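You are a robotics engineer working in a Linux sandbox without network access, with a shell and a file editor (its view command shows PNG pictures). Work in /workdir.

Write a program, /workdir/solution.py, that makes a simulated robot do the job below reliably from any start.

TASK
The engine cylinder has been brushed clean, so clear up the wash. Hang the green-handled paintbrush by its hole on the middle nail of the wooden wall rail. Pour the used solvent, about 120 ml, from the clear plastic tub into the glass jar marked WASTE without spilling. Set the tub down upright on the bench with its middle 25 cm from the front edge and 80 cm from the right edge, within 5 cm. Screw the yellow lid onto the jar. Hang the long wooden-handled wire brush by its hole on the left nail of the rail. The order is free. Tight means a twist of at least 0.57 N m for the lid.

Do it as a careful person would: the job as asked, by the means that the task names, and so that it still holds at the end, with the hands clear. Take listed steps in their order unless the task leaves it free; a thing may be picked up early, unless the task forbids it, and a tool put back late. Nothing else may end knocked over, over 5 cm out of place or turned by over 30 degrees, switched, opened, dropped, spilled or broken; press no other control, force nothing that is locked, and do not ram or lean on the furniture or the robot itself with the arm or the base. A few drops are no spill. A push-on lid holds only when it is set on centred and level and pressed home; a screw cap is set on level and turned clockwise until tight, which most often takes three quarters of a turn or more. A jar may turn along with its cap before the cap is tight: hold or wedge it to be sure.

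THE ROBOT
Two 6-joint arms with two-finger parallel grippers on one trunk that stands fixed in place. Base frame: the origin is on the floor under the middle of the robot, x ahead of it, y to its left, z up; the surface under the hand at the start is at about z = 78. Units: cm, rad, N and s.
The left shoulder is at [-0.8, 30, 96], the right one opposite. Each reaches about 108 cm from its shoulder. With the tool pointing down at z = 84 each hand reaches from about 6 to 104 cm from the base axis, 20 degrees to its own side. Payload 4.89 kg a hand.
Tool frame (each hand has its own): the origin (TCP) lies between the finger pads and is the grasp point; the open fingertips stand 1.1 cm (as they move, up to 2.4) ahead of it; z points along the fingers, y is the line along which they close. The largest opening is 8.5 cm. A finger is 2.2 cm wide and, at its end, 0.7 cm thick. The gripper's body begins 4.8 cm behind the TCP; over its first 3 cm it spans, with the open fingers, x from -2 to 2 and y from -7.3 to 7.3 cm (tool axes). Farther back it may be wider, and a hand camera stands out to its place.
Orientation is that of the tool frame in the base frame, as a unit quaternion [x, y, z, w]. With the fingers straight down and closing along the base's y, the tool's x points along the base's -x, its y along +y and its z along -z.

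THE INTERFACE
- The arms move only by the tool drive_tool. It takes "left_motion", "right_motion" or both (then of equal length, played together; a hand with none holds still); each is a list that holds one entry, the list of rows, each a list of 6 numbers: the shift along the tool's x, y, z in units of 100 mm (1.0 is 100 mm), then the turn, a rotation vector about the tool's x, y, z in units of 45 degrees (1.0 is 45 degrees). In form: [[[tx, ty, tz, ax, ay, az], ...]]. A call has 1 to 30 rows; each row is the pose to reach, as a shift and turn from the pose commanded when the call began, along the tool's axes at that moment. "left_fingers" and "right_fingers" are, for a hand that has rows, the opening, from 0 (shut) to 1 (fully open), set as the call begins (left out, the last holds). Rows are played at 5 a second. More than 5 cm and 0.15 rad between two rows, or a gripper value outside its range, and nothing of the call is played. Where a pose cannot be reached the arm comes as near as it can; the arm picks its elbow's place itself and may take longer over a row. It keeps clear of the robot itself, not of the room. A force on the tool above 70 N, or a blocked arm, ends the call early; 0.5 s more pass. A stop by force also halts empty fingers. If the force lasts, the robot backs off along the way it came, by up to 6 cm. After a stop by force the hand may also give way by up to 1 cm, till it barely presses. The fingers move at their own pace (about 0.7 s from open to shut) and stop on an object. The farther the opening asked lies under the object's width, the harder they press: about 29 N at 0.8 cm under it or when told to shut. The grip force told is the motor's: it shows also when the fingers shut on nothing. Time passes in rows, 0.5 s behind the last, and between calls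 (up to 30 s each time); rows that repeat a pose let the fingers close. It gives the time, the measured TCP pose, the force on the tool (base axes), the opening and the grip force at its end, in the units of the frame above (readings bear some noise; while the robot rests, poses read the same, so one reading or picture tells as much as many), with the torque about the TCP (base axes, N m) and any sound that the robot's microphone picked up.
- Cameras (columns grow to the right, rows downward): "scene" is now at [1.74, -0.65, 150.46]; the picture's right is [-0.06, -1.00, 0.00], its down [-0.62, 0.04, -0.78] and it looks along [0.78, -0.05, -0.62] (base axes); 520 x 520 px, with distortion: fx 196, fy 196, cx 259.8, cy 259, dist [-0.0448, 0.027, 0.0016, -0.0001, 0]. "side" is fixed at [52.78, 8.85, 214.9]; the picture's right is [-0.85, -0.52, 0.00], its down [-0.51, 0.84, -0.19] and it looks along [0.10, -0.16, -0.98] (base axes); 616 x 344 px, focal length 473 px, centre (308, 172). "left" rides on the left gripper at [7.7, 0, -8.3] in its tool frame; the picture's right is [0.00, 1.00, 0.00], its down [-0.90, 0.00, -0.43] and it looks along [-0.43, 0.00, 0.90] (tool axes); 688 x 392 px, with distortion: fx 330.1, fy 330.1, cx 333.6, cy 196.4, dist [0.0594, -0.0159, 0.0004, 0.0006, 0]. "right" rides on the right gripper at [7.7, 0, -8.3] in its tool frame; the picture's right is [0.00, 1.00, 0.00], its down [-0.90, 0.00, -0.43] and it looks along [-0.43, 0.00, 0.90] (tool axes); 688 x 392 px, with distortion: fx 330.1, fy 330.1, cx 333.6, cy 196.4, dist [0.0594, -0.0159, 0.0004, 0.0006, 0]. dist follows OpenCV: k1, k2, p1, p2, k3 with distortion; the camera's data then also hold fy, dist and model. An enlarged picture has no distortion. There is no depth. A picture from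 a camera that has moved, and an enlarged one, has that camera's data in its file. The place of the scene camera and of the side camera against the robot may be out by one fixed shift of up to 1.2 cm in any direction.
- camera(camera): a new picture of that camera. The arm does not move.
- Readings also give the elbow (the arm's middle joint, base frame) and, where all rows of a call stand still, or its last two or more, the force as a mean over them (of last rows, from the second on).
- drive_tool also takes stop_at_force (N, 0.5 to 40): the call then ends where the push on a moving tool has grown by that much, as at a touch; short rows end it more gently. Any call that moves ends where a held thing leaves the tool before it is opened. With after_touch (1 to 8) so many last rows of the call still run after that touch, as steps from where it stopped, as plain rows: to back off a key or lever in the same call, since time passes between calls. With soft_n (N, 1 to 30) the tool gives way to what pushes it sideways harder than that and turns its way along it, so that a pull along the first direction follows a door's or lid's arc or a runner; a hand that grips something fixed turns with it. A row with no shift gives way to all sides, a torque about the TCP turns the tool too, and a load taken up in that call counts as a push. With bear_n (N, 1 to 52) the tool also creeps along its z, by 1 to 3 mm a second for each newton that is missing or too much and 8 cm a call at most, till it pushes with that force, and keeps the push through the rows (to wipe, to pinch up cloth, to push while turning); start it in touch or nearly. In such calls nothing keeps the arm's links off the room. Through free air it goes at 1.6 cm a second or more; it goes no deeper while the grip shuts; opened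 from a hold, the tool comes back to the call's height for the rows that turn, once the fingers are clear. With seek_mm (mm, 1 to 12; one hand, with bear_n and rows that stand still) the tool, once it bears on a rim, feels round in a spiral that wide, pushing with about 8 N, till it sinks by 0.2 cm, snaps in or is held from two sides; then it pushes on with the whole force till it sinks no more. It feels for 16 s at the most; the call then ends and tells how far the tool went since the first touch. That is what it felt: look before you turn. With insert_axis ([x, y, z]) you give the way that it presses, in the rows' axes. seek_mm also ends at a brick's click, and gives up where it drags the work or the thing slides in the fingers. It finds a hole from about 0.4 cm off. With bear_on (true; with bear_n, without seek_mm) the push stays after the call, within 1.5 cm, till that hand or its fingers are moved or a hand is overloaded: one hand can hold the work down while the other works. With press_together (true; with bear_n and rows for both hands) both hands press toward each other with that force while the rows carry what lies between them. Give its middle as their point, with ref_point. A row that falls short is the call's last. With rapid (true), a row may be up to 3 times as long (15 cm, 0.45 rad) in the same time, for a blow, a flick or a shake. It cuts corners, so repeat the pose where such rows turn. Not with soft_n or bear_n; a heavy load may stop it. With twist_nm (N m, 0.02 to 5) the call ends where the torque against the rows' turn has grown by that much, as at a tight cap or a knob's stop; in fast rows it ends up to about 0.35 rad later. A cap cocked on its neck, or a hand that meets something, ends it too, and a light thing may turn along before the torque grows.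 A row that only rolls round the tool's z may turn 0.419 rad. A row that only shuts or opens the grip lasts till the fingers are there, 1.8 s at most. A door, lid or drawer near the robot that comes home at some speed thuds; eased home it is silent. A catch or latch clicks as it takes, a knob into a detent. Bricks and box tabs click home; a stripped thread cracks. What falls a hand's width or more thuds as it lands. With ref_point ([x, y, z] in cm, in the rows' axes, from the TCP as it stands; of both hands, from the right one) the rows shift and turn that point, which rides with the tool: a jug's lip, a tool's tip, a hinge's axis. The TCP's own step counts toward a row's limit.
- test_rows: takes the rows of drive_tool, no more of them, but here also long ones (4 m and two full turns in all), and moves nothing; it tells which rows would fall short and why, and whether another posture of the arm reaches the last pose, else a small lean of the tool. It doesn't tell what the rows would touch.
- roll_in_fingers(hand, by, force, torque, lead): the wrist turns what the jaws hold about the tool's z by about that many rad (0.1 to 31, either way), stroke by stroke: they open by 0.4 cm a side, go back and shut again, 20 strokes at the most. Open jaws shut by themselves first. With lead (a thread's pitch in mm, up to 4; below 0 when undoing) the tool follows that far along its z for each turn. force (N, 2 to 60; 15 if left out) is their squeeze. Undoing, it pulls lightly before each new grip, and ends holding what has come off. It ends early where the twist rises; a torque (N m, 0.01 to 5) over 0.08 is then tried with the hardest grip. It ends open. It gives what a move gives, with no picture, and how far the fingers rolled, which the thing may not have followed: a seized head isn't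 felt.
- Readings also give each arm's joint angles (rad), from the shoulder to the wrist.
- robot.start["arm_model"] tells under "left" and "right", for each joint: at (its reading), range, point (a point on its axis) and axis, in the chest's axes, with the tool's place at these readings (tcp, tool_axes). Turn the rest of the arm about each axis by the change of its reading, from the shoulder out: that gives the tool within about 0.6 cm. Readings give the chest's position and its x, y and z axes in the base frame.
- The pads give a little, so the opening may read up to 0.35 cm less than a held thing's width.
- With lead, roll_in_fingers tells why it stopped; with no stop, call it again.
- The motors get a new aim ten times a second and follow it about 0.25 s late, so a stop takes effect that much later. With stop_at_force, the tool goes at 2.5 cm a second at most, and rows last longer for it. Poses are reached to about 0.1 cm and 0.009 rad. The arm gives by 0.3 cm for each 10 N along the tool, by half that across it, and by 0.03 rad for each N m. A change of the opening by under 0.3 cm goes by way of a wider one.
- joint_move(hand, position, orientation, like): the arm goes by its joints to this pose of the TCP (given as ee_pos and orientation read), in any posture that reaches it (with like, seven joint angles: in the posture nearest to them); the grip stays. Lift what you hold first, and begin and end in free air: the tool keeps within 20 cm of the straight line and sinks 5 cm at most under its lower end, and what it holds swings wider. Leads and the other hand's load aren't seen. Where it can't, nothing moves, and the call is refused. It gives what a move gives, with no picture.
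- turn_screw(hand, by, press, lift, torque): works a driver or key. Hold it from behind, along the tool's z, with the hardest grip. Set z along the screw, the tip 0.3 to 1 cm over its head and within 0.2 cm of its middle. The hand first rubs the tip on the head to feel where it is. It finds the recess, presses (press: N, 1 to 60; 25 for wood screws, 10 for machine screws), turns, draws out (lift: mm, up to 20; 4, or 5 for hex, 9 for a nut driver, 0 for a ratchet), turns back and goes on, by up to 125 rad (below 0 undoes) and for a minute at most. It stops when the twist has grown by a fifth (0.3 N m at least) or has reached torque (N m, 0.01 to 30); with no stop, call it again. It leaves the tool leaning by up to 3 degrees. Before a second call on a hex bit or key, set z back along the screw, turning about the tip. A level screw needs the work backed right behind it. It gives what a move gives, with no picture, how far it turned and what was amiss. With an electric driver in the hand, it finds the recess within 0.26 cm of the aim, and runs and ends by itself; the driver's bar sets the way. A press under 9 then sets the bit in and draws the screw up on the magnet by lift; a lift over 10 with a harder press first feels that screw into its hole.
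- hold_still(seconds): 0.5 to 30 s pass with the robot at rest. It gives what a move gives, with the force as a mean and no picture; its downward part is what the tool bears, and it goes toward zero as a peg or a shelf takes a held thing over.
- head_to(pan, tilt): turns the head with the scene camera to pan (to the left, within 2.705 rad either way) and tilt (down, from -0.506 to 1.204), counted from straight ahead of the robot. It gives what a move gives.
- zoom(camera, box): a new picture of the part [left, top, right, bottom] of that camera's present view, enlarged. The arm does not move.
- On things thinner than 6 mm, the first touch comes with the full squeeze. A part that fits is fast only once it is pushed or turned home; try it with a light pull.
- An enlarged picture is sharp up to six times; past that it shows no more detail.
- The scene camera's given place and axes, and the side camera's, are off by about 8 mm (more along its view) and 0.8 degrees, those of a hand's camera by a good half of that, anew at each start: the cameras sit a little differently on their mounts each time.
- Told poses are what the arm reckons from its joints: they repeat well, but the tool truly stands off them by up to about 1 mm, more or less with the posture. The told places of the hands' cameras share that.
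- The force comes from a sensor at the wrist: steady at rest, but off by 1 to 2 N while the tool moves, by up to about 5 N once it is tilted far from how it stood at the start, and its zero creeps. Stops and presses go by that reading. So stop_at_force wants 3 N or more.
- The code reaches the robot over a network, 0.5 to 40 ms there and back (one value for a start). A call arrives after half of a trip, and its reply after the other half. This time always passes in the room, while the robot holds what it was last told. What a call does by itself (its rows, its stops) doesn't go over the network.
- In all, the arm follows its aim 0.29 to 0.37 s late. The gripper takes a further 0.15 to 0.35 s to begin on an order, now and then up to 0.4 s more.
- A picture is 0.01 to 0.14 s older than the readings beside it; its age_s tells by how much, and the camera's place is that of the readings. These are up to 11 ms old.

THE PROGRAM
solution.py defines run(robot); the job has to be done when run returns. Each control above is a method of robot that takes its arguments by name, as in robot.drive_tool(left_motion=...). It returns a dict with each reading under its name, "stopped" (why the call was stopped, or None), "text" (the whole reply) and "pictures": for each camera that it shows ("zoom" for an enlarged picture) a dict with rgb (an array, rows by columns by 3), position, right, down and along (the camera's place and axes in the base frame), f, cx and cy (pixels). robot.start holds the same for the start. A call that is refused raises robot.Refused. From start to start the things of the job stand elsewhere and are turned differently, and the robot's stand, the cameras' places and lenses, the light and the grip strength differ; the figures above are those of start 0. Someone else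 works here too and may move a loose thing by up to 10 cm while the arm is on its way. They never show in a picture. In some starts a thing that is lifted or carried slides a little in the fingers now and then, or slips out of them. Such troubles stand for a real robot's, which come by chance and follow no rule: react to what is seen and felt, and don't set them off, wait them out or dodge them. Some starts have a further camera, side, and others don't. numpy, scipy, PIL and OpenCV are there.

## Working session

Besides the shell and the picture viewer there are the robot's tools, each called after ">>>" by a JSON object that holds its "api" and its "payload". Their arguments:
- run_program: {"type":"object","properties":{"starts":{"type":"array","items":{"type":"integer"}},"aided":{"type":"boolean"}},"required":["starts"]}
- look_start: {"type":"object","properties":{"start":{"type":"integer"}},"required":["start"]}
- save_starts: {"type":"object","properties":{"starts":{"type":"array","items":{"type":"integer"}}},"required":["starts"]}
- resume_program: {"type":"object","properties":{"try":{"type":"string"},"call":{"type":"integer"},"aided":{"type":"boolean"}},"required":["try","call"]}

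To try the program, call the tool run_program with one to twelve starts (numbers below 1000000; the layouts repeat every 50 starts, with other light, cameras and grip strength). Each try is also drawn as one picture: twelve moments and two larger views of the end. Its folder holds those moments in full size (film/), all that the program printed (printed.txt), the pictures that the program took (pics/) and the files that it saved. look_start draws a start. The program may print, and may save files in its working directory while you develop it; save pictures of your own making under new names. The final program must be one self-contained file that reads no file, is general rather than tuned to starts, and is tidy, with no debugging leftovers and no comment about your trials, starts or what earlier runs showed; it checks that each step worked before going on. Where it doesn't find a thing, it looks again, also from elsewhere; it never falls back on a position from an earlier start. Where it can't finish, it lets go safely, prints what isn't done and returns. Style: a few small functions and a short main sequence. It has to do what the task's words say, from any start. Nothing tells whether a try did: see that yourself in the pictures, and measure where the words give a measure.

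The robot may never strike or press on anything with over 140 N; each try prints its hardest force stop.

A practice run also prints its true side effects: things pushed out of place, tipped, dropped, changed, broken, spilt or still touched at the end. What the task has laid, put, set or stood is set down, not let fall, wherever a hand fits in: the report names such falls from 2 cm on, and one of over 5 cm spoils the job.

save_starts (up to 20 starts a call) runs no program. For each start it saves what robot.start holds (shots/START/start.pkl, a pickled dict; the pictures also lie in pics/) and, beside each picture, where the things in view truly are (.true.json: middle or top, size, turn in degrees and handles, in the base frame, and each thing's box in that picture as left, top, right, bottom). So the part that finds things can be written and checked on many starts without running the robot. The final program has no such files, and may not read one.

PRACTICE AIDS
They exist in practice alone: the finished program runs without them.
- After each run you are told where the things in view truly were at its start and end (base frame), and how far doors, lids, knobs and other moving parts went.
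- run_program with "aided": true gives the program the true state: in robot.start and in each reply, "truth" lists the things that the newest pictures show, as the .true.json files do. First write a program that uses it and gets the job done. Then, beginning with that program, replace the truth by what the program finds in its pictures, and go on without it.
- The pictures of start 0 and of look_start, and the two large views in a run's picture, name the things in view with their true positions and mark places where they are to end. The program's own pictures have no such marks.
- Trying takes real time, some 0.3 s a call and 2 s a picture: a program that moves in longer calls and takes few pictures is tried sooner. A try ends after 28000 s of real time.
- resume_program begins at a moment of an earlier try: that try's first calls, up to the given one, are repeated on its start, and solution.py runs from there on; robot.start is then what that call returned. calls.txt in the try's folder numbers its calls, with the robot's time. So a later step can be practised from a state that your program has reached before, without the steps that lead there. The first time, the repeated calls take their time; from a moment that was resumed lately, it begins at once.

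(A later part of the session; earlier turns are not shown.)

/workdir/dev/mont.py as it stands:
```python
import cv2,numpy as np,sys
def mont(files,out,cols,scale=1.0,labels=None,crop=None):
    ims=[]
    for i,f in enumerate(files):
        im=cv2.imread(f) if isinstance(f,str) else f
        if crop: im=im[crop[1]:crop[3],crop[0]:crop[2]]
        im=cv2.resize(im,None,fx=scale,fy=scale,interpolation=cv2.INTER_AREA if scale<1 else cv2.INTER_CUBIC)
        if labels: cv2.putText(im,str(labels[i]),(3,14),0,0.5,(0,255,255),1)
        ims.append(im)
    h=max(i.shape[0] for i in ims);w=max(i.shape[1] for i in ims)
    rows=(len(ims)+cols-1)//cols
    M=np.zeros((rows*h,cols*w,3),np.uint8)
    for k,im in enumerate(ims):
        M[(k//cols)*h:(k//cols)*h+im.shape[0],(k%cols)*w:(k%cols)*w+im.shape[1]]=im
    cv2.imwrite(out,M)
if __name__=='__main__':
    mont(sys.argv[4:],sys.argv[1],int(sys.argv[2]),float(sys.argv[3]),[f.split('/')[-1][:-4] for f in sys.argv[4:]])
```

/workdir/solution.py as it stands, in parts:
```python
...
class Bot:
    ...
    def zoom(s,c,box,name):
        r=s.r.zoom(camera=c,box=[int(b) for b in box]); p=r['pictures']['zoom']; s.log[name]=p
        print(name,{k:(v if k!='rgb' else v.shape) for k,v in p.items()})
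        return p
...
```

View /tmp/a.png

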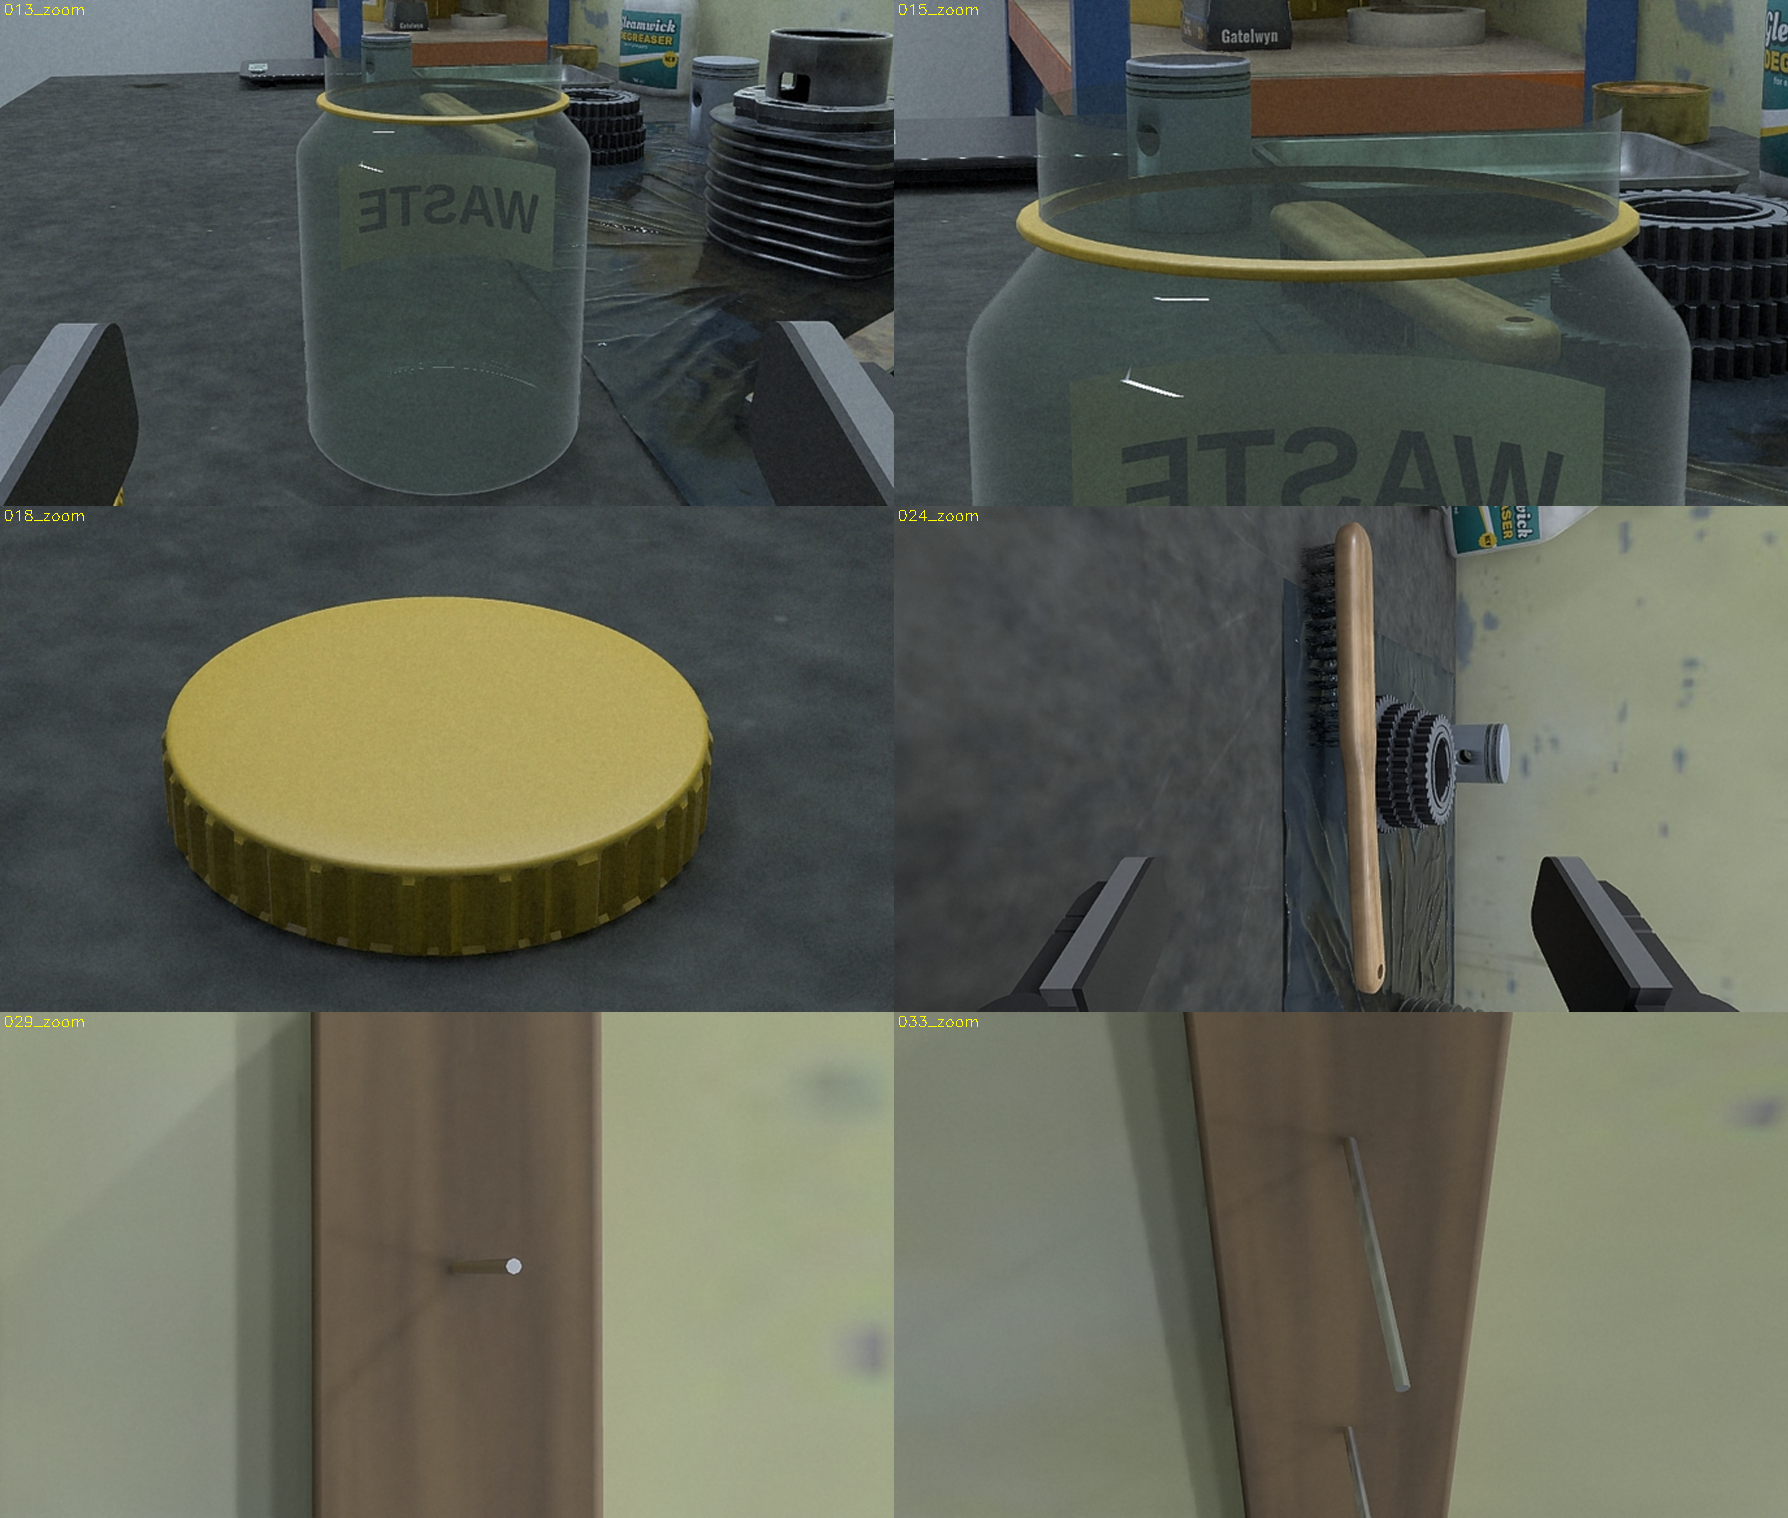

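```bash
cd /workdir; cat > dev/lib1.py <<'E'
import numpy as np, cv2, pickle
from scipy.spatial.transform import Rotation as Rot
np.set_printoptions(precision=2,suppress=True,linewidth=200)
X, Y, Z = np.eye(3)
def unit(v):
    v=np.asarray(v,float); return v/np.linalg.norm(v,axis=-1,keepdims=True)
def pose(p, z, x):
    z=unit(z); x=unit(np.asarray(x,float)-z*np.dot(x,z)); T=np.eye(4)
    T[:3]=np.column_stack([x,np.cross(z,x),z,p]); return T
def shift(*v):
    T=np.eye(4); T[:3,3]=np.ravel(v); return T
def turn(rv, about=(0,0,0)):
    T=np.eye(4); T[:3,:3]=Rot.from_rotvec(rv).as_matrix(); T[:3,3]=about-T[:3,:3]@about; return T
def apply(T,P): return np.asarray(P,float)@T[:3,:3].T+T[:3,3]
inv=np.linalg.inv
def rotvec(T): return Rot.from_matrix(T[:3,:3]).as_rotvec()
def heading(a): return np.array([np.cos(a),np.sin(a),0.])
rad=np.radians
UPPER,FORE,OFF,WRIST,HAND=42.5,39.2,13.4,10.,24.2
BASE=np.array([6,-42,96.])
LIM=np.array([[-2.96,2.96],[-1.65,1.95],[0.035,2.86],[-1.15,4.76],[-2.96,2.96],[-3.05,3.05]])
MIR=np.diag([1,-1,1,1.])
def ik(side,T,flip=1):
    if side=='left': T=MIR@T@MIR
    x,z=T[:3,0],T[:3,2]; c=T[:3,3]-HAND*z-BASE
    q1=np.arctan2(c[1],c[0])-np.arcsin(min(1,OFF/np.hypot(*c[:2])))
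    e=heading(q1); n=np.cross(Z,e)
    q5=flip*np.arccos(z@n); u=flip*unit(np.cross(z,n))
    a,h=(c-WRIST*u)@e,(c-WRIST*u)[2]; d=np.hypot(a,h)
    q3=np.arccos(np.clip((d*d-UPPER**2-FORE**2)/(2*UPPER*FORE),-1,1))
    q2=np.arctan2(a,h)-np.arctan2(FORE*np.sin(q3),UPPER+FORE*np.cos(q3))
    q4=(q2+q3-np.arctan2(-u[2],u@e)+1.33)%(2*np.pi)-1.33
    q6=np.arctan2(x@np.cross(u,z),-x@u)
    return np.array([q1,q2,q3,q4,q5,q6]),UPPER+FORE-d
def fk(side,q):
    e=heading(q[0]); n=np.cross(Z,e); s=q[1]+q[2]-q[3]
    u=np.cos(s)*e-np.sin(s)*Z; z=np.cross(n,u)*np.sin(q[4])+n*np.cos(q[4])
    p=BASE+UPPER*(np.sin(q[1])*e+np.cos(q[1])*Z)+FORE*(np.sin(q[1]+q[2])*e+np.cos(q[1]+q[2])*Z)+OFF*n+WRIST*u+HAND*z
    T=pose(p,z,-u*np.cos(q[5])+np.cross(u,z)*np.sin(q[5]))
    return MIR@T@MIR if side=='left' else T
def between(A,B,step=4.,astep=0.13):
    w=rotvec(inv(A)@B); d=B[:3,3]-A[:3,3]
    n=max(1,int(np.ceil(max(np.linalg.norm(d)/step,np.linalg.norm(w)/astep))))
    return [shift(d*k/n)@A@turn(w*k/n) for k in range(1,n+1)]
LOG={}
class Arm:
    def __init__(s,robot,side):
        s.r=robot; s.side=side; s.read(robot.start); s.aim=s.T.copy()
    def read(s,r):
        s.last=r; g=lambda k:r[s.side+'_'+k]
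        s.T=shift(g('ee_pos'))@turn(Rot.from_quat(g('orientation')).as_rotvec())
        s.F=np.array(g('wrist_force')); s.M=np.array(g('moment')); s.gap=g('finger_gap'); s.sq=g('finger_force'); s.q=np.delete(g('joint angles'),2)
    def drive(s,path,grip=None,**kw):
        for i in range(0,len(path),30):
            D=[inv(s.aim)@T for T in path[i:i+30]]
            a={s.side+'_motion':[[[*(d[:3,3]/10),*(rotvec(d)/(np.pi/4))] for d in D]]}
            if grip is not None: a[s.side+'_fingers']=float(np.clip(grip/8.5,0,1))
            s.read(s.r.drive_tool(**a,**kw)); s.aim=path[i:i+30][-1]
            e=inv(s.aim)@s.T
            if s.last['stopped'] or 'bear_n' in kw or np.linalg.norm(e[:3,3])>0.8: s.aim=s.T.copy()
            if s.last['stopped']: break
        return s.last['stopped']
    def line(s,T,step=4.,astep=0.13,rest=1,**kw):
        return s.drive(between(s.aim,T,step,astep)+[T]*rest,**kw)
    def travel(s,T,**kw):
        a,b=ik(s.side,s.aim)[0],ik(s.side,T)[0]; A=s.aim
        n=int(max(np.abs(b-a).max()/0.1,np.linalg.norm(T[:3,3]-A[:3,3])/4))+1
        path=[A]
        for k in range(1,n+1):
            P=fk(s.side,a+(b-a)*k/n); P[:3,3]=A[:3,3]+(T[:3,3]-A[:3,3])*k/n
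            path+=between(path[-1],P,4.9,0.148)
        return s.drive(path[1:]+[T,T],**kw)
    def grip(s,w,n=4): return s.drive([s.aim]*n,grip=w)
    def show(s,tag=''):
        extra=[l for l in s.last['text'].split('\n') if not l.startswith(('left','right','chest','head','t:'))]
        print(tag,'t',s.last['t'],s.T[:3,3],'F',s.F,'M',s.M,'gap',s.gap,s.sq,'q6',s.q[5],s.last['stopped'],extra)
    def cam(s,name=None):
        r=s.r.camera(camera=s.side); p=r['pictures'][s.side]; p['truth']=r.get('truth'); p['T']=s.T.copy(); LOG[name or len(LOG)]=p; return p
    def truth(s,name,cam=None):
        for t in s.r.camera(camera=cam or s.side)['truth']:
            if t['name']==name: return t
    def zoom_at(s,P,radius,name=None,cam=None):
        cam=cam or s.side
        p=s.r.camera(camera=cam)['pictures'][cam]; u=project(p,P); r=radius*p['f']/np.dot(np.asarray(P)-p['position'],p['along'])
        H,W=p['rgb'].shape[:2]
        r=s.r.zoom(camera=cam,box=[int(v) for v in [max(0,u[0]-r),max(0,u[1]-r),min(W,u[0]+r),min(H,u[1]+r)]])
        p=r['pictures']['zoom']; p['truth']=r.get('truth'); p['T']=s.T.copy(); LOG[name or len(LOG)]=p; return p
def save(): pickle.dump(LOG,open('log.pkl','wb'))
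def project(c,P):
    P=np.asarray(P,float); d=P-c['position']
    x=d@c['right']/(d@c['along']); y=d@c['down']/(d@c['along'])
    if c.get('dist') is not None:
        k1,k2,p1,p2,k3=c['dist']; r=x*x+y*y; g=1+k1*r+k2*r*r+k3*r**3
        x,y=x*g+2*p1*x*y+p2*(r+2*x*x),y*g+p1*(r+2*y*y)+2*p2*x*y
    return np.stack([c['cx']+c['f']*x,c['cy']+c.get('fy',c['f'])*y],-1)
def ray(c,uv):
    uv=np.asarray(uv,float); sh=uv.shape[:-1]
    K=np.array([[c['f'],0,c['cx']],[0,c.get('fy',c['f']),c['cy']],[0,0,1.]])
    n=cv2.undistortPoints(uv.reshape(-1,1,2),K,np.asarray(c['dist'],float) if c.get('dist') is not None else None).reshape(*sh,2)
    return n[...,:1]*np.asarray(c['right'])+n[...,1:]*np.asarray(c['down'])+np.asarray(c['along'])
def onz(c,uv,z):
    d=ray(c,uv); return np.asarray(c['position'])+d*((z-c['position'][2])/d[...,2:])
CAM=pose([7.7,0,-8.3],[-0.43,0,0.9027],Y)
def view(target,dirn,dist,up):
    d=unit(dirn); return pose(np.asarray(target,float)-d*dist,d,np.cross(d,up))@inv(CAM)
def down(p,x=-X): return pose(p,-Z,x)
E
cat > dev/reach.py <<'E'
from lib1 import *
d=pickle.load(open('../shots/0/start.pkl','rb'))
for s in ['left','right']:
    T=down(d[s+'_ee_pos']); q,m=ik(s,T); print(q,d[s+'_joint angles'],np.abs(fk(s,q)-T).max())
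print(ik('left',view([99.5,4,130],[0.6,-1,0],28,[1,0,0])))
nd=np.array([np.cos(rad(12)),0,-np.sin(rad(12))])
for side,tip in [('right',[97.3,-2,130.3]),('right',[97.3,3,130.3]),('right',[102.3,-7,130.3]),('right',[102.3,-2,130.3]),('right',[102.3,3,130.3]),('left',[102.3,3,130.3]),('right',[102.3,13,130.3]),('left',[102.3,9,130.3]),('left',[102.3,13,130.3])]:
  print(side,tip)
  sg=1 if side=='right' else -1
  for L,al in [(6.6,0),(11.3,0),(11.3,-20)]:
    out=[]
    for yaw in (0,10):
     for roll in (10,30,50,70,90):
        H=pose(np.array(tip)+nd*2.2,nd,Z); H=turn(Z*rad(yaw*sg),H[:3,3])@H@turn(Z*rad(-roll*sg))
        T=H@shift(-L,0,0)@turn(Y*rad(-al))@shift(0,0,-1.3)
        q,m=ik(side,T); out.append('%5.1f/%4.1f'%(m,q[5]))
     out.append('|')
    print('   L',L,'al',al,*out)
E
cd dev; python3 reach.py
cat > e3.py <<'E'
def run(robot):
    R=Arm(robot,'right'); L=Arm(robot,'left')
    R.travel(down([42,-30,83]),grip=8.5); R.show()
    L.travel(view([42,-30,90],[-0.3,-1,-0.6],35,[0,0,-1]))
    L.line(view([42,-30,80],[-0.3,-1,-0.6],35,[0,0,-1])); L.show()
    R.cam()
    R.line(down([42,-30,79.3]),step=0.2,stop_at_force=5); R.show('down')
    R.cam(); L.zoom_at([42,-30,80],6)
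    print(R.truth('lid'))
    R.grip(0); R.show('grip'); R.cam()
    R.line(shift(0,0,5)@R.aim,step=1); R.show('up'); print(R.truth('lid')); L.zoom_at([42,-30,84],6)
    save()
E
cat lib1.py e3.py > ../solution.py
```

```text
[0.52 0.11 0.76 0.87 1.57 0.52] [0.517, 0.105, 0.0, 0.761, 0.867, 1.571, 0.518] 7.105427357601002e-15
[ 0.29 -0.11  0.87  0.76  1.57  0.29] [0.286, -0.11, 0.0, 0.867, 0.757, 1.571, 0.286] 1.4210854715202004e-14
(array([-0.03,  0.59,  1.27,  3.43,  0.96, -1.57]), np.float64(15.93943257762993))
right [97.3, -2, 130.3]
   L 6.6 al 0   4.0/ 3.0   4.6/ 2.7   4.7/ 2.3   4.2/ 2.0   3.1/ 1.6 |   5.5/ 3.0   5.7/ 2.6   5.3/ 2.3   4.5/ 1.9   3.4/ 1.6 |
   L 11.3 al 0   6.4/ 3.0   7.6/ 2.7   7.7/ 2.3   6.7/ 2.0   4.9/ 1.6 |   7.9/ 3.0   8.2/ 2.6   7.6/ 2.3   6.2/ 1.9   4.2/ 1.6 |
   L 11.3 al -20   5.5/ 2.9   8.2/ 2.6   9.2/ 2.3   8.6/ 2.0   6.3/ 1.6 |   6.9/ 3.0   7.9/ 2.6   7.6/ 2.3   6.2/ 1.9   3.9/ 1.5 |
right [97.3, 3, 130.3]
   L 6.6 al 0   1.5/ 3.1   2.2/ 2.7   2.4/ 2.3   2.0/ 2.0   1.0/ 1.6 |   3.2/ 3.0   3.5/ 2.6   3.3/ 2.3   2.6/ 1.9   1.5/ 1.6 |
   L 11.3 al 0   3.9/ 3.1   5.2/ 2.7   5.5/ 2.3   4.7/ 2.0   3.0/ 1.6 |   5.6/ 3.0   6.1/ 2.6   5.7/ 2.3   4.5/ 1.9   2.5/ 1.6 |
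   L 11.3 al -20   3.0/ 2.9   5.9/ 2.6   7.4/ 2.3   7.0/ 2.0   4.9/ 1.6 |   4.6/ 3.0   6.0/ 2.6   6.1/ 2.3   4.9/ 1.9   2.6/ 1.6 |
right [102.3, -7, 130.3]
   L 6.6 al 0   1.9/ 3.0   2.4/ 2.7   2.3/ 2.3   1.7/ 2.0   0.7/ 1.6 |   3.1/ 3.0   3.1/ 2.6   2.6/ 2.3   1.8/ 1.9   0.6/ 1.6 |
   L 11.3 al 0   4.3/ 3.0   5.1/ 2.7   5.0/ 2.3   4.0/ 2.0   2.1/ 1.6 |   5.4/ 3.0   5.4/ 2.6   4.6/ 2.3   3.1/ 1.9   1.1/ 1.6 |
   L 11.3 al -20   3.3/ 2.9   5.4/ 2.6   6.0/ 2.3   5.1/ 1.9   2.9/ 1.6 |   4.2/ 3.0   4.6/ 2.7   4.0/ 2.3   2.4/ 1.9   0.1/ 1.5 |
right [102.3, -2, 130.3]
   L 6.6 al 0  -0.3/ 3.0   0.3/ 2.7   0.4/ 2.3  -0.1/ 2.0  -1.2/ 1.6 |   1.1/ 3.0   1.3/ 2.6   0.9/ 2.3   0.1/ 1.9  -1.0/ 1.6 |
   L 11.3 al 0   2.1/ 3.0   3.2/ 2.7   3.2/ 2.3   2.3/ 2.0   0.6/ 1.6 |   3.4/ 3.0   3.7/ 2.6   3.1/ 2.3   1.7/ 1.9  -0.2/ 1.6 |
   L 11.3 al -20   1.1/ 2.9   3.6/ 2.6   4.5/ 2.3   3.9/ 1.9   1.8/ 1.6 |   2.3/ 3.0   3.2/ 2.6   2.9/ 2.3   1.5/ 1.9  -0.8/ 1.5 |
right [102.3, 3, 130.3]
   L 6.6 al 0  -2.6/ 3.1  -1.9/ 2.7  -1.8/ 2.3  -2.2/ 2.0  -3.2/ 1.6 |  -1.1/ 3.0  -0.8/ 2.6  -1.0/ 2.3  -1.7/ 1.9  -2.8/ 1.6 |
   L 11.3 al 0  -0.3/ 3.1   0.9/ 2.7   1.2/ 2.3   0.4/ 2.0  -1.3/ 1.6 |   1.2/ 3.0   1.7/ 2.6   1.3/ 2.3   0.0/ 1.9  -1.8/ 1.6 |
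   L 11.3 al -20  -1.3/ 2.9   1.5/ 2.6   2.8/ 2.3   2.4/ 2.0   0.4/ 1.6 |   0.1/ 3.0   1.4/ 2.6   1.4/ 2.3   0.3/ 1.9  -1.9/ 1.6 |
left [102.3, 3, 130.3]
   L 6.6 al 0   0.2/ 3.0   0.8/ 2.7   0.8/ 2.3   0.2/ 2.0  -0.8/ 1.6 |   1.5/ 3.0   1.6/ 2.6   1.3/ 2.3   0.5/ 1.9  -0.7/ 1.6 |
   L 11.3 al 0   2.6/ 3.0   3.6/ 2.7   3.6/ 2.3   2.7/ 2.0   0.9/ 1.6 |   3.8/ 3.0   4.0/ 2.6   3.4/ 2.3   2.0/ 1.9   0.0/ 1.6 |
   L 11.3 al -20   1.6/ 2.9   3.9/ 2.6   4.8/ 2.3   4.2/ 1.9   2.0/ 1.6 |   2.7/ 3.0   3.5/ 2.6   3.1/ 2.3   1.7/ 1.9  -0.6/ 1.5 |
right [102.3, 13, 130.3]
   L 6.6 al 0  -8.0/ 3.1  -7.1/ 2.7  -6.8/ 2.4  -7.1/ 2.0  -8.0/ 1.7 |  -6.1/ 3.0  -5.6/ 2.7  -5.7/ 2.3  -6.2/ 2.0  -7.2/ 1.6 |
   L 11.3 al 0  -5.7/ 3.1  -4.1/ 2.7  -3.6/ 2.4  -4.1/ 2.0  -5.6/ 1.7 |  -3.8/ 3.0  -3.0/ 2.7  -3.0/ 2.3  -4.0/ 2.0  -5.8/ 1.6 |
   L 11.3 al -20  -6.9/ 2.9  -3.4/ 2.6  -1.5/ 2.3  -1.4/ 2.0  -3.1/ 1.6 |  -5.0/ 2.9  -3.0/ 2.6  -2.3/ 2.3  -3.0/ 1.9  -5.0/ 1.6 |
left [102.3, 9, 130.3]
   L 6.6 al 0   2.7/ 3.0   3.1/ 2.7   3.0/ 2.3   2.4/ 2.0   1.3/ 1.6 |   3.8/ 3.0   3.7/ 2.6   3.2/ 2.3   2.3/ 1.9   1.2/ 1.6 |
   L 11.3 al 0   5.1/ 3.0   5.8/ 2.7   5.7/ 2.3   4.5/ 1.9   2.7/ 1.6 |   6.1/ 3.0   6.0/ 2.6   5.1/ 2.3   3.6/ 1.9   1.5/ 1.5 |
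   L 11.3 al -20   4.1/ 2.9   6.0/ 2.6   6.5/ 2.3   5.5/ 1.9   3.3/ 1.6 |   4.8/ 3.0   5.1/ 2.7   4.4/ 2.3   2.7/ 1.9   0.4/ 1.5 |
left [102.3, 13, 130.3]
   L 6.6 al 0   4.1/ 3.0   4.5/ 2.7   4.3/ 2.3   3.6/ 1.9   2.5/ 1.6 |   5.0/ 3.0   4.9/ 2.6   4.3/ 2.2   3.4/ 1.9   2.1/ 1.5 |
   L 11.3 al 0   6.5/ 3.0   7.1/ 2.6   6.8/ 2.3   5.6/ 1.9   3.6/ 1.6 |   7.3/ 3.0   7.1/ 2.6   6.1/ 2.2   4.4/ 1.9   2.3/ 1.5 |
   L 11.3 al -20   5.6/ 3.0   7.1/ 2.6   7.3/ 2.3   6.2/ 1.9   3.9/ 1.6 |   6.1/ 3.0   6.0/ 2.7   5.0/ 2.3   3.2/ 1.9   0.8/ 1.5 |
```

>>> {"api": "run_program", "payload": {"starts": [0], "aided": true}}

```text
start 0: the program ran to its end; ended at 19 s after 15 calls; force stops 0; side effects: waste jar/cap is still touched; picture: runs/007_start0/film.png
truly, at the start (base frame, cm): pale bristled brush middle [79.3, -27.4, 84.1], turned 54.0 degrees; middle nail top [99.5, -7.0, 130.4], turned -90.0 degrees; wash tub middle [84.7, -27.8, 80.7], turned -144.0 degrees; waste jar middle [56.9, -25.2, 84.9], turned 166.0 degrees; wash bench top [62.2, -5.0, 78.0], turned -90.0 degrees; wire brush middle [67.6, 16.3, 80.0], turned 94.0 degrees; left nail top [99.5, 4.0, 130.4], turned -90.0 degrees
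truly, at the end (base frame, cm): pale bristled brush middle [79.3, -27.4, 84.1], turned 54.0 degrees; middle nail top [99.5, -7.0, 130.4], turned -90.0 degrees; wash tub middle [84.7, -27.8, 80.7], turned -144.0 degrees; waste jar middle [56.9, -25.2, 84.9], turned 166.0 degrees; wash bench top [62.2, -5.0, 78.0], turned -90.0 degrees; wire brush middle [67.6, 16.3, 80.0], turned 94.0 degrees; left nail top [99.5, 4.0, 130.4], turned -90.0 degrees; lid middle [42.0, -30.0, 83.6], turned -90.0 degrees; rusty flat bar middle [76.8, -24.0, 78.5], turned -152.0 degrees; cylinder barrel middle [82.1, -11.4, 84.3], turned -90.0 degrees; rag middle [60.7, -65.2, 78.3], its own corners [[49.7, -55.2, 78.3], [50.5, -75.6, 78.3], [71.1, -74.8, 78.3], [70.3, -54.4, 78.4]], 100% lying open; smallest gear middle [78.0, 15.6, 82.5], turned -62.0 degrees; small gear middle [78.0, 15.6, 81.2], turned -85.0 degrees; large gear middle [78.1, 15.9, 79.9], turned -40.0 degrees; largest gear middle [77.5, 16.0, 78.6], turned -80.0 degrees
 t 4.7 [ 41.97 -30.02  83.03] F [-0.1 -0.1  0.2] M [ 0.03 -0.02  0.02] gap 8.52 0.1 q6 -0.038 None []
 t 11.0 [ 47.54 -11.5   94.98] F [-0.7 -0.2  0.4] M [ 0.06 -0.11  0.07] gap 8.52 0.1 q6 -1.314 None []
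down t 15.1 [ 41.94 -30.03  80.08] F [ 0.4 -0.3  0.3] M [0.05 0.07 0.01] gap 8.56 0.8 q6 -0.038 stopped in row 18 (right hand): the force on the tool changed by as much as was asked; the commanded pose now lies on the row's line, as far along as the tool got ["stopped in row 18 (right hand): the force on the tool changed by as much as was asked; the commanded pose now lies on the row's line, as far along as the tool got"]
{'name': 'lid', 'centre': [42.0, -30.0, 78.8], 'size': [8.6, 8.5, 1.5], 'yaw': -90.0, 'tilt': 0, 'foot_top_z': [78.0, 79.5]}
grip t 17.1 [ 41.97 -30.    80.24] F [-1.7 -0.1  4.3] M [ 0.02 -0.02  0.03] gap 8.45 28.7 q6 -0.038 None []
up t 19.0 [ 41.94 -30.    85.07] F [-0.3 -0.3 -0.4] M [ 0.04 -0.04  0.01] gap 8.45 28.6 q6 -0.038 None []
{'name': 'lid', 'centre': [42.0, -30.0, 83.6], 'size': [8.6, 8.5, 1.5], 'yaw': -90.0, 'tilt': 0, 'foot_top_z': [82.8, 84.3]}
```

```bash
cd /workdir/runs/007_start0; python3 ../../dev/mont.py /tmp/a.png 2 1.0 pics/*zoom*.png $(ls pics/*right.png | sed -n '3p;5p')
```

```text
(no output)
```

View /tmp/a.png

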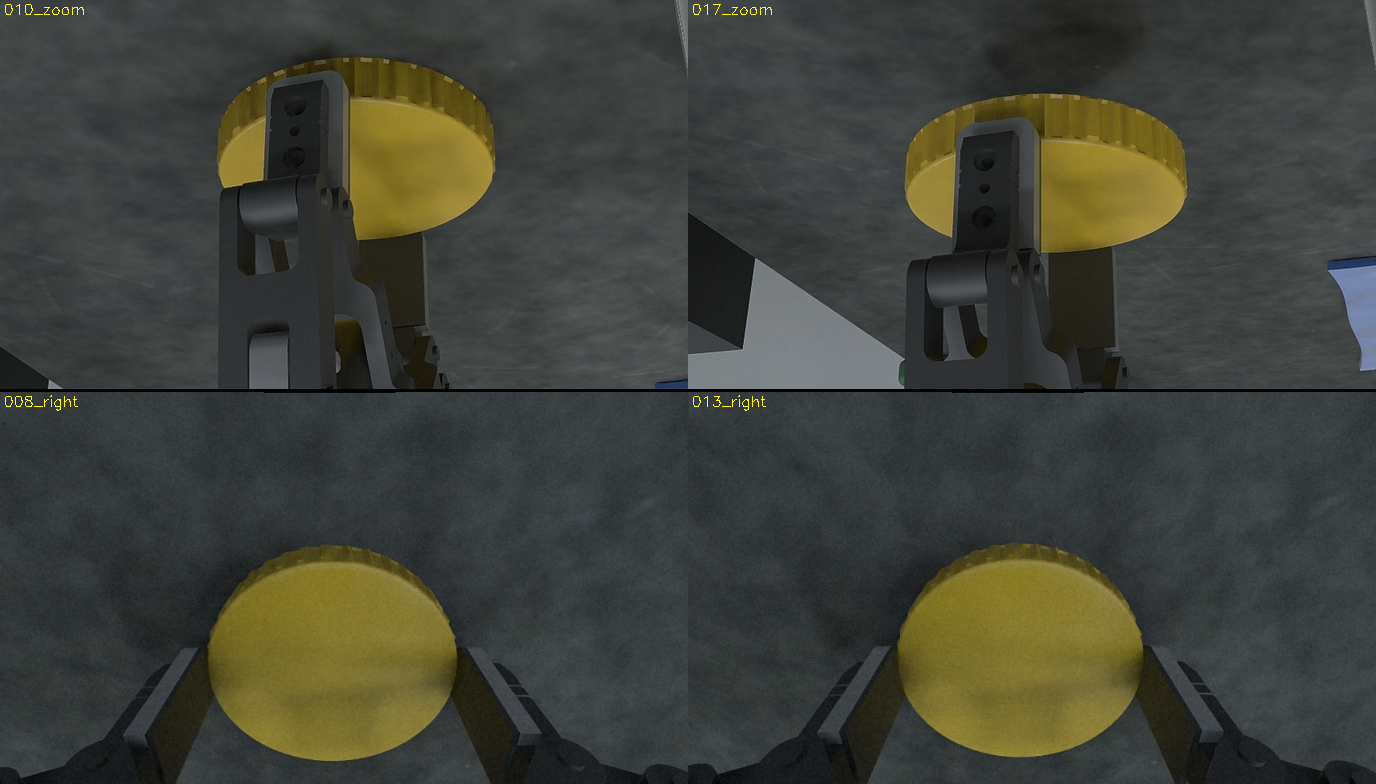

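```bash
cd /workdir/dev; cat > e4.py <<'E'
def run(robot):
    R=Arm(robot,'right'); L=Arm(robot,'left')
    J=np.array([56.9,-25.2,0])
    R.travel(down([42,-30,81.5]),grip=8.5); R.show()
    for z in (80.5,80.2,79.9,79.6,79.4):
        R.line(down([42,-30,z]),step=0.1,stop_at_force=30); R.show('down')
    R.grip(0); R.show('grip')
    R.line(shift(0,0,3)@R.aim,step=1); R.show('up'); print(R.truth('lid'))
    R.line(shift(0,0,15)@R.aim)
    T=down(J+[0,0,95]); T=T@turn(Z*(-2.95-ik('right',T)[0][5]))
    R.travel(T); R.show('over'); print(R.truth('lid'))
    L.travel(view(J+[0,0,91],[0,-1,-0.2],32,[0,0,-1]))
    R.line(shift(0,0,-4)@R.aim,step=0.15,stop_at_force=6); R.show('set'); print(R.truth('lid'))
    L.zoom_at(J+[0,0,91],4)
    for k in range(12):
        R.drive([R.aim@turn(Z*0.12*i) for i in (1,2,3,4)],bear_n=8,twist_nm=0.8); R.show('turn')
        tr={t['name']:t for t in robot.camera(camera='left')['truth']}
        print([(n,tr[n]['centre'],tr[n]['yaw'],tr[n]['tilt']) for n in ('lid','waste jar') if n in tr])
    L.zoom_at(J+[0,0,91],4)
    R.grip(8.5); R.show('open')
    for k in range(4):
        R.line(shift(0,0,0.4)@R.aim,step=0.1); R.show('lift')
    print(L.truth('waste jar'))
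    save()
E
sed -i "s/s.last\['stopped'\],extra)/[e[:150] for e in extra])/" lib1.py
cat lib1.py e4.py > ../solution.py
```

```text
(no output)
```

>>> {"api": "run_program", "payload": {"starts": [0], "aided": true}}

```text
start 0: the program ran to its end; ended at 62 s after 50 calls; force stops 0; side effects: waste jar/cap is still touched; picture: runs/008_start0/film.png
truly, at the start (base frame, cm): pale bristled brush middle [79.3, -27.4, 84.1], turned 54.0 degrees; middle nail top [99.5, -7.0, 130.4], turned -90.0 degrees; wash tub middle [84.7, -27.8, 80.7], turned -144.0 degrees; waste jar middle [56.9, -25.2, 84.9], turned 166.0 degrees; wash bench top [62.2, -5.0, 78.0], turned -90.0 degrees; wire brush middle [67.6, 16.3, 80.0], turned 94.0 degrees; left nail top [99.5, 4.0, 130.4], turned -90.0 degrees
truly, at the end (base frame, cm): pale bristled brush middle [79.3, -27.4, 84.1], turned 54.0 degrees; middle nail top [99.5, -7.0, 130.4], turned -90.0 degrees; wash tub middle [84.7, -27.8, 80.7], turned -144.0 degrees; waste jar middle [57.0, -25.2, 86.1], turned 83.0 degrees; wash bench top [62.2, -5.0, 78.0], turned -90.0 degrees; wire brush middle [67.6, 16.3, 80.0], turned 94.0 degrees; left nail top [99.5, 4.0, 130.4], turned -90.0 degrees; lid middle [56.9, -25.2, 92.6], turned 113.0 degrees; rusty flat bar middle [76.8, -24.0, 78.5], turned -152.0 degrees; cylinder barrel middle [82.1, -11.4, 84.3], turned -90.0 degrees; smallest gear middle [78.0, 15.6, 82.5], turned -62.0 degrees; small gear middle [78.0, 15.6, 81.2], turned -85.0 degrees; large gear middle [78.1, 15.9, 79.9], turned -40.0 degrees; largest gear middle [77.5, 16.0, 78.6], turned -80.0 degrees; gear axle middle [93.3, -36.8, 84.8], turned -90.0 degrees; sponge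 middle [80.0, -55.0, 79.6]
0)]
turn t 39.5 [ 56.93 -25.23  92.59] F [-1.2 -0.4  9.2] M [0.  0.2 0.1] gap 8.56 26.6 q6 -1.513 []
[('lid', [56.9, -25.3, 91.6], 1.0, 0), ('waste jar', [56.9, -25.3, 84.9], 158.0, 0)]
turn t 41.0 [ 56.89 -25.23  92.57] F [-2.4 -0.4  9.5] M [0.   0.13 0.09] gap 8.56 26.7 q6 -1.033 []
[('lid', [56.9, -25.3, 91.6], -27.0, 0), ('waste jar', [56.9, -25.3, 84.9], 156.0, 0)]
turn t 42.4 [ 56.91 -25.24  92.54] F [-1.5 -1.1  7.1] M [0.06 0.06 0.09] gap 8.56 26.7 q6 -0.553 []
[('lid', [56.9, -25.3, 91.6], -55.0, 0), ('waste jar', [56.9, -25.3, 84.9], 156.0, 0)]
turn t 43.9 [ 56.89 -25.25  92.49] F [-1.5 -1.   7.3] M [0.03 0.09 0.09] gap 8.56 26.4 q6 -0.075 []
[('lid', [56.9, -25.3, 91.5], -82.0, 0), ('waste jar', [56.9, -25.3, 84.9], 156.0, 0)]
turn t 45.4 [ 56.88 -25.25  92.46] F [ 0.8 -1.2  6.2] M [ 0.04 -0.01  0.1 ] gap 8.56 26.4 q6 0.403 []
[('lid', [56.9, -25.2, 91.5], -109.0, 0), ('waste jar', [56.9, -25.2, 84.9], 154.0, 0)]
turn t 46.9 [ 56.9  -25.25  92.46] F [-1.9 -0.9  7.5] M [0.06 0.07 0.09] gap 8.56 27.0 q6 0.89 []
[('lid', [56.9, -25.2, 91.5], -137.0, 0), ('waste jar', [56.9, -25.2, 84.9], 153.0, 0)]
turn t 48.3 [ 56.89 -25.26  92.43] F [-1.7 -0.6  7. ] M [-0.02  0.03  0.11] gap 8.56 26.6 q6 1.367 []
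[('lid', [56.9, -25.2, 91.4], -164.0, 0), ('waste jar', [56.9, -25.2, 84.9], 152.0, 0)]
turn t 49.8 [ 56.87 -25.23  92.41] F [-1.8  0.1  7. ] M [-0.02  0.05  0.13] gap 8.56 26.6 q6 1.848 []
[('lid', [56.9, -25.1, 91.4], 168.0, 0), ('waste jar', [56.9, -25.1, 84.9], 136.0, 0)]
turn t 51.3 [ 56.89 -25.2   92.41] F [-1.4  0.7  7.1] M [0.01 0.   0.12] gap 8.56 27.2 q6 2.325 []
[('lid', [56.9, -25.1, 91.4], 141.0, 0), ('waste jar', [56.9, -25.1, 84.9], 109.0, 0)]
turn t 52.8 [ 56.92 -25.22  92.38] F [ 0.  -0.8  8.3] M [-0.04  0.08  0.14] gap 8.56 26.4 q6 2.808 []
[('lid', [57.0, -25.2, 91.4], 113.0, 0), ('waste jar', [57.0, -25.2, 84.9], 83.0, 0)]
open t 54.8 [ 56.91 -25.24  92.37] F [ 0.3 -0.6 -1. ] M [0.05 0.08 0.01] gap 8.56 0.5 q6 2.81 []
lift t 56.6 [ 56.91 -25.24  92.37] F [ 0.1 -0.2 -3. ] M [0.01 0.   0.  ] gap 8.56 0.4 q6 2.81 []
lift t 58.4 [ 56.81 -25.23  92.84] F [-0.1 -0.2 -3.2] M [ 0.04 -0.03  0.01] gap 8.56 0.3 q6 2.81 []
lift t 60.2 [ 56.85 -25.25  93.17] F [-0.1 -0.2 -3.6] M [ 0.03 -0.03  0.02] gap 8.56 0.0 q6 2.81 []
lift t 62.1 [ 56.85 -25.24  93.57] F [ 0.1 -0.3 -3.6] M [0.04 0.01 0.01] gap 8.56 0.2 q6 2.81 []
{'name': 'waste jar', 'centre': [57.0, -25.2, 86.1], 'size': [10.0, 10.0, 13.8], 'yaw': 83.0, 'tilt': 0, 'foot_top_z': [79.2, 93.0]}
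```

```bash
cd /workdir/runs/008_start0; head -19 printed.txt; python3 ../../dev/mont.py /tmp/a.png 2 1.0 pics/*zoom*.png
```

```text
 t 4.7 [ 41.99 -30.04  81.54] F [-0.1 -0.2  0.2] M [ 0.04 -0.02  0.02] gap 8.52 0.1 q6 -0.04 []
down t 7.5 [ 41.99 -30.01  80.54] F [-0.1 -0.5  0. ] M [ 0.09 -0.01  0.01] gap 8.52 0.0 q6 -0.038 []
down t 9.0 [ 41.97 -30.02  80.22] F [0.4 0.  0.1] M [0.02 0.06 0.01] gap 8.52 0.1 q6 -0.038 []
down t 10.4 [ 41.98 -30.01  80.06] F [-1.1 -0.1  4.5] M [ 0.04  0.   -0.02] gap 8.56 0.5 q6 -0.04 []
down t 12.0 [ 42.05 -29.99  79.96] F [-2.1 -0.3  8.2] M [0.05 0.03 0.01] gap 8.56 0.8 q6 -0.04 []
down t 13.2 [ 42.03 -30.    79.76] F [ 0.3 -0.3  8.8] M [0.01 0.04 0.01] gap 8.56 0.4 q6 -0.038 []
grip t 15.1 [ 42.04 -30.    79.74] F [ 1.1 -1.9  6.6] M [ 0.14 -0.03 -0.04] gap 8.56 26.5 q6 -0.038 []
up t 16.5 [ 41.94 -30.01  82.44] F [-0.1 -0.3 -0.5] M [ 0.05 -0.01  0.  ] gap 8.56 26.6 q6 -0.038 []
{'name': 'lid', 'centre': [41.9, -30.0, 81.4], 'size': [8.6, 8.5, 1.5], 'yaw': -90.0, 'tilt': 0, 'foot_top_z': [80.7, 82.2]}
over t 25.9 [ 56.87 -25.25  95.01] F [-0.4 -0.5  0. ] M [ 0.06 -0.05  0.01] gap 8.56 26.7 q6 -2.95 []
{'name': 'lid', 'centre': [57.0, -25.3, 94.0], 'size': [8.6, 8.5, 1.5], 'yaw': 83.0, 'tilt': 0, 'foot_top_z': [93.3, 94.8]}
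set t 34.8 [ 56.85 -25.26  92.7 ] F [-0.2 -0.8  0.8] M [ 0.09  0.   -0.01] gap 8.56 26.6 q6 -2.951 ["stopped in row 19 (right hand): the force on the tool changed by as much as was asked; the commanded pose now lies on the row's line, as far along as "]
{'name': 'lid', 'centre': [56.9, -25.3, 91.7], 'size': [8.6, 8.5, 1.5], 'yaw': 83.0, 'tilt': 0, 'foot_top_z': [90.9, 92.5]}
turn t 36.4 [ 56.95 -25.19  92.64] F [-1.4  0.   9. ] M [-0.05  0.06  0.09] gap 8.56 26.9 q6 -2.477 []
[('lid', [57.0, -25.2, 91.7], 56.0, 0), ('waste jar', [57.0, -25.2, 84.9], 164.0, 0)]
turn t 38.0 [ 56.95 -25.21  92.62] F [ 1.5 -0.1  6.2] M [0.02 0.05 0.06] gap 8.56 26.6 q6 -1.99 []
[('lid', [57.0, -25.3, 91.6], 28.0, 0), ('waste jar', [57.0, -25.3, 84.9], 159.0, 0)]
turn t 39.5 [ 56.93 -25.23  92.59] F [-1.2 -0.4  9.2] M [0.  0.2 0.1] gap 8.56 26.6 q6 -1.513 []
[('lid', [56.9, -25.3, 91.6], 1.0, 0), ('waste jar', [56.9, -25.3, 84.9], 158.0, 0)]
```

View /tmp/a.png

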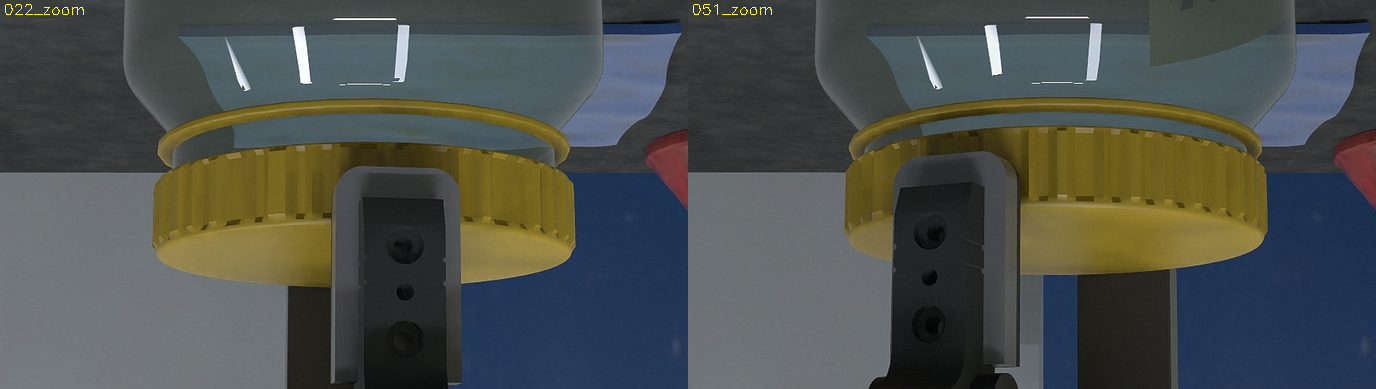

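```bash
cd /workdir/dev; cat > e5.py <<'E'
def run(robot):
    R=Arm(robot,'right'); L=Arm(robot,'left')
    def tt(c='left'):
        tr={t['name']:t for t in robot.camera(camera=c)['truth']}
        print('    ',[(n,tr[n]['centre'],tr[n]['yaw'],tr[n]['tilt']) for n in ('lid','waste jar') if n in tr]); return tr
    J=np.array([56.9,-25.2,0]); off=shift(-2.1,0,0)
    R.travel(down([42,-30,81.5])@off,grip=8.5); R.show()
    R.line(down([42,-30,79.4])@off,step=0.3,stop_at_force=10); R.show('down')
    R.grip(0); R.show('grip'); tt('right')
    R.line(shift(0,0,3)@R.aim,step=1); R.show('up'); tr=tt('right')
    rel=apply(inv(R.T),tr['lid']['centre']); print('rel',rel); off=shift(-rel[0],0,0)
    R.line(shift(0,0,15)@R.aim)
    T=down(J+[0,0,95]); T=T@turn(Z*(-2.95-ik('right',T)[0][5]))@off
    R.travel(T); R.show('over'); tt('right')
    h=unit(J-[6,42,0]+[0,10,0]); a=rad(40)
    G=pose(J+[0,0,84]-h*3.9,h*np.cos(a)-Z*np.sin(a),-Z)
    L.travel(shift(0,0,5)@shift(-h*10)@G); L.show('L')
    R.line(shift(0,0,-4)@R.aim,step=0.15,stop_at_force=6); R.show('set'); tt()
    c=apply(inv(off),[0,0,0])
    R.drive([R.aim@turn(Z*0.12*i,c) for i in range(1,29)],bear_n=6); R.show('turn'); tr=tt()
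    L.line(shift(-h*2)@G); L.line(shift(h*1)@G,step=0.15,stop_at_force=4); L.show('L touch'); print((L.T[:3,3]-J)@h); R.show()
    L.grip(0); L.show('L grip'); R.read(L.last); R.show(); tt()
    R.drive([R.aim@turn(Z*0.12*i,c) for i in range(1,7)],bear_n=6); R.show('turn'); tr=tt()
    for k in range(14):
        R.drive([R.aim@turn(Z*0.06*i,c) for i in (1,2,2,2)],bear_n=6); R.show('turn'); tt()
        if R.M[2]>1.2: break
    R.grip(8.5); R.show('open')
    R.line(shift(0,0,3)@R.aim,step=0.4); R.show('lift'); tt()
    L.grip(8.5); L.line(shift(-h*5)@L.aim); tt()
    save()
E
cat lib1.py e5.py > ../solution.py
```

```text
(no output)
```

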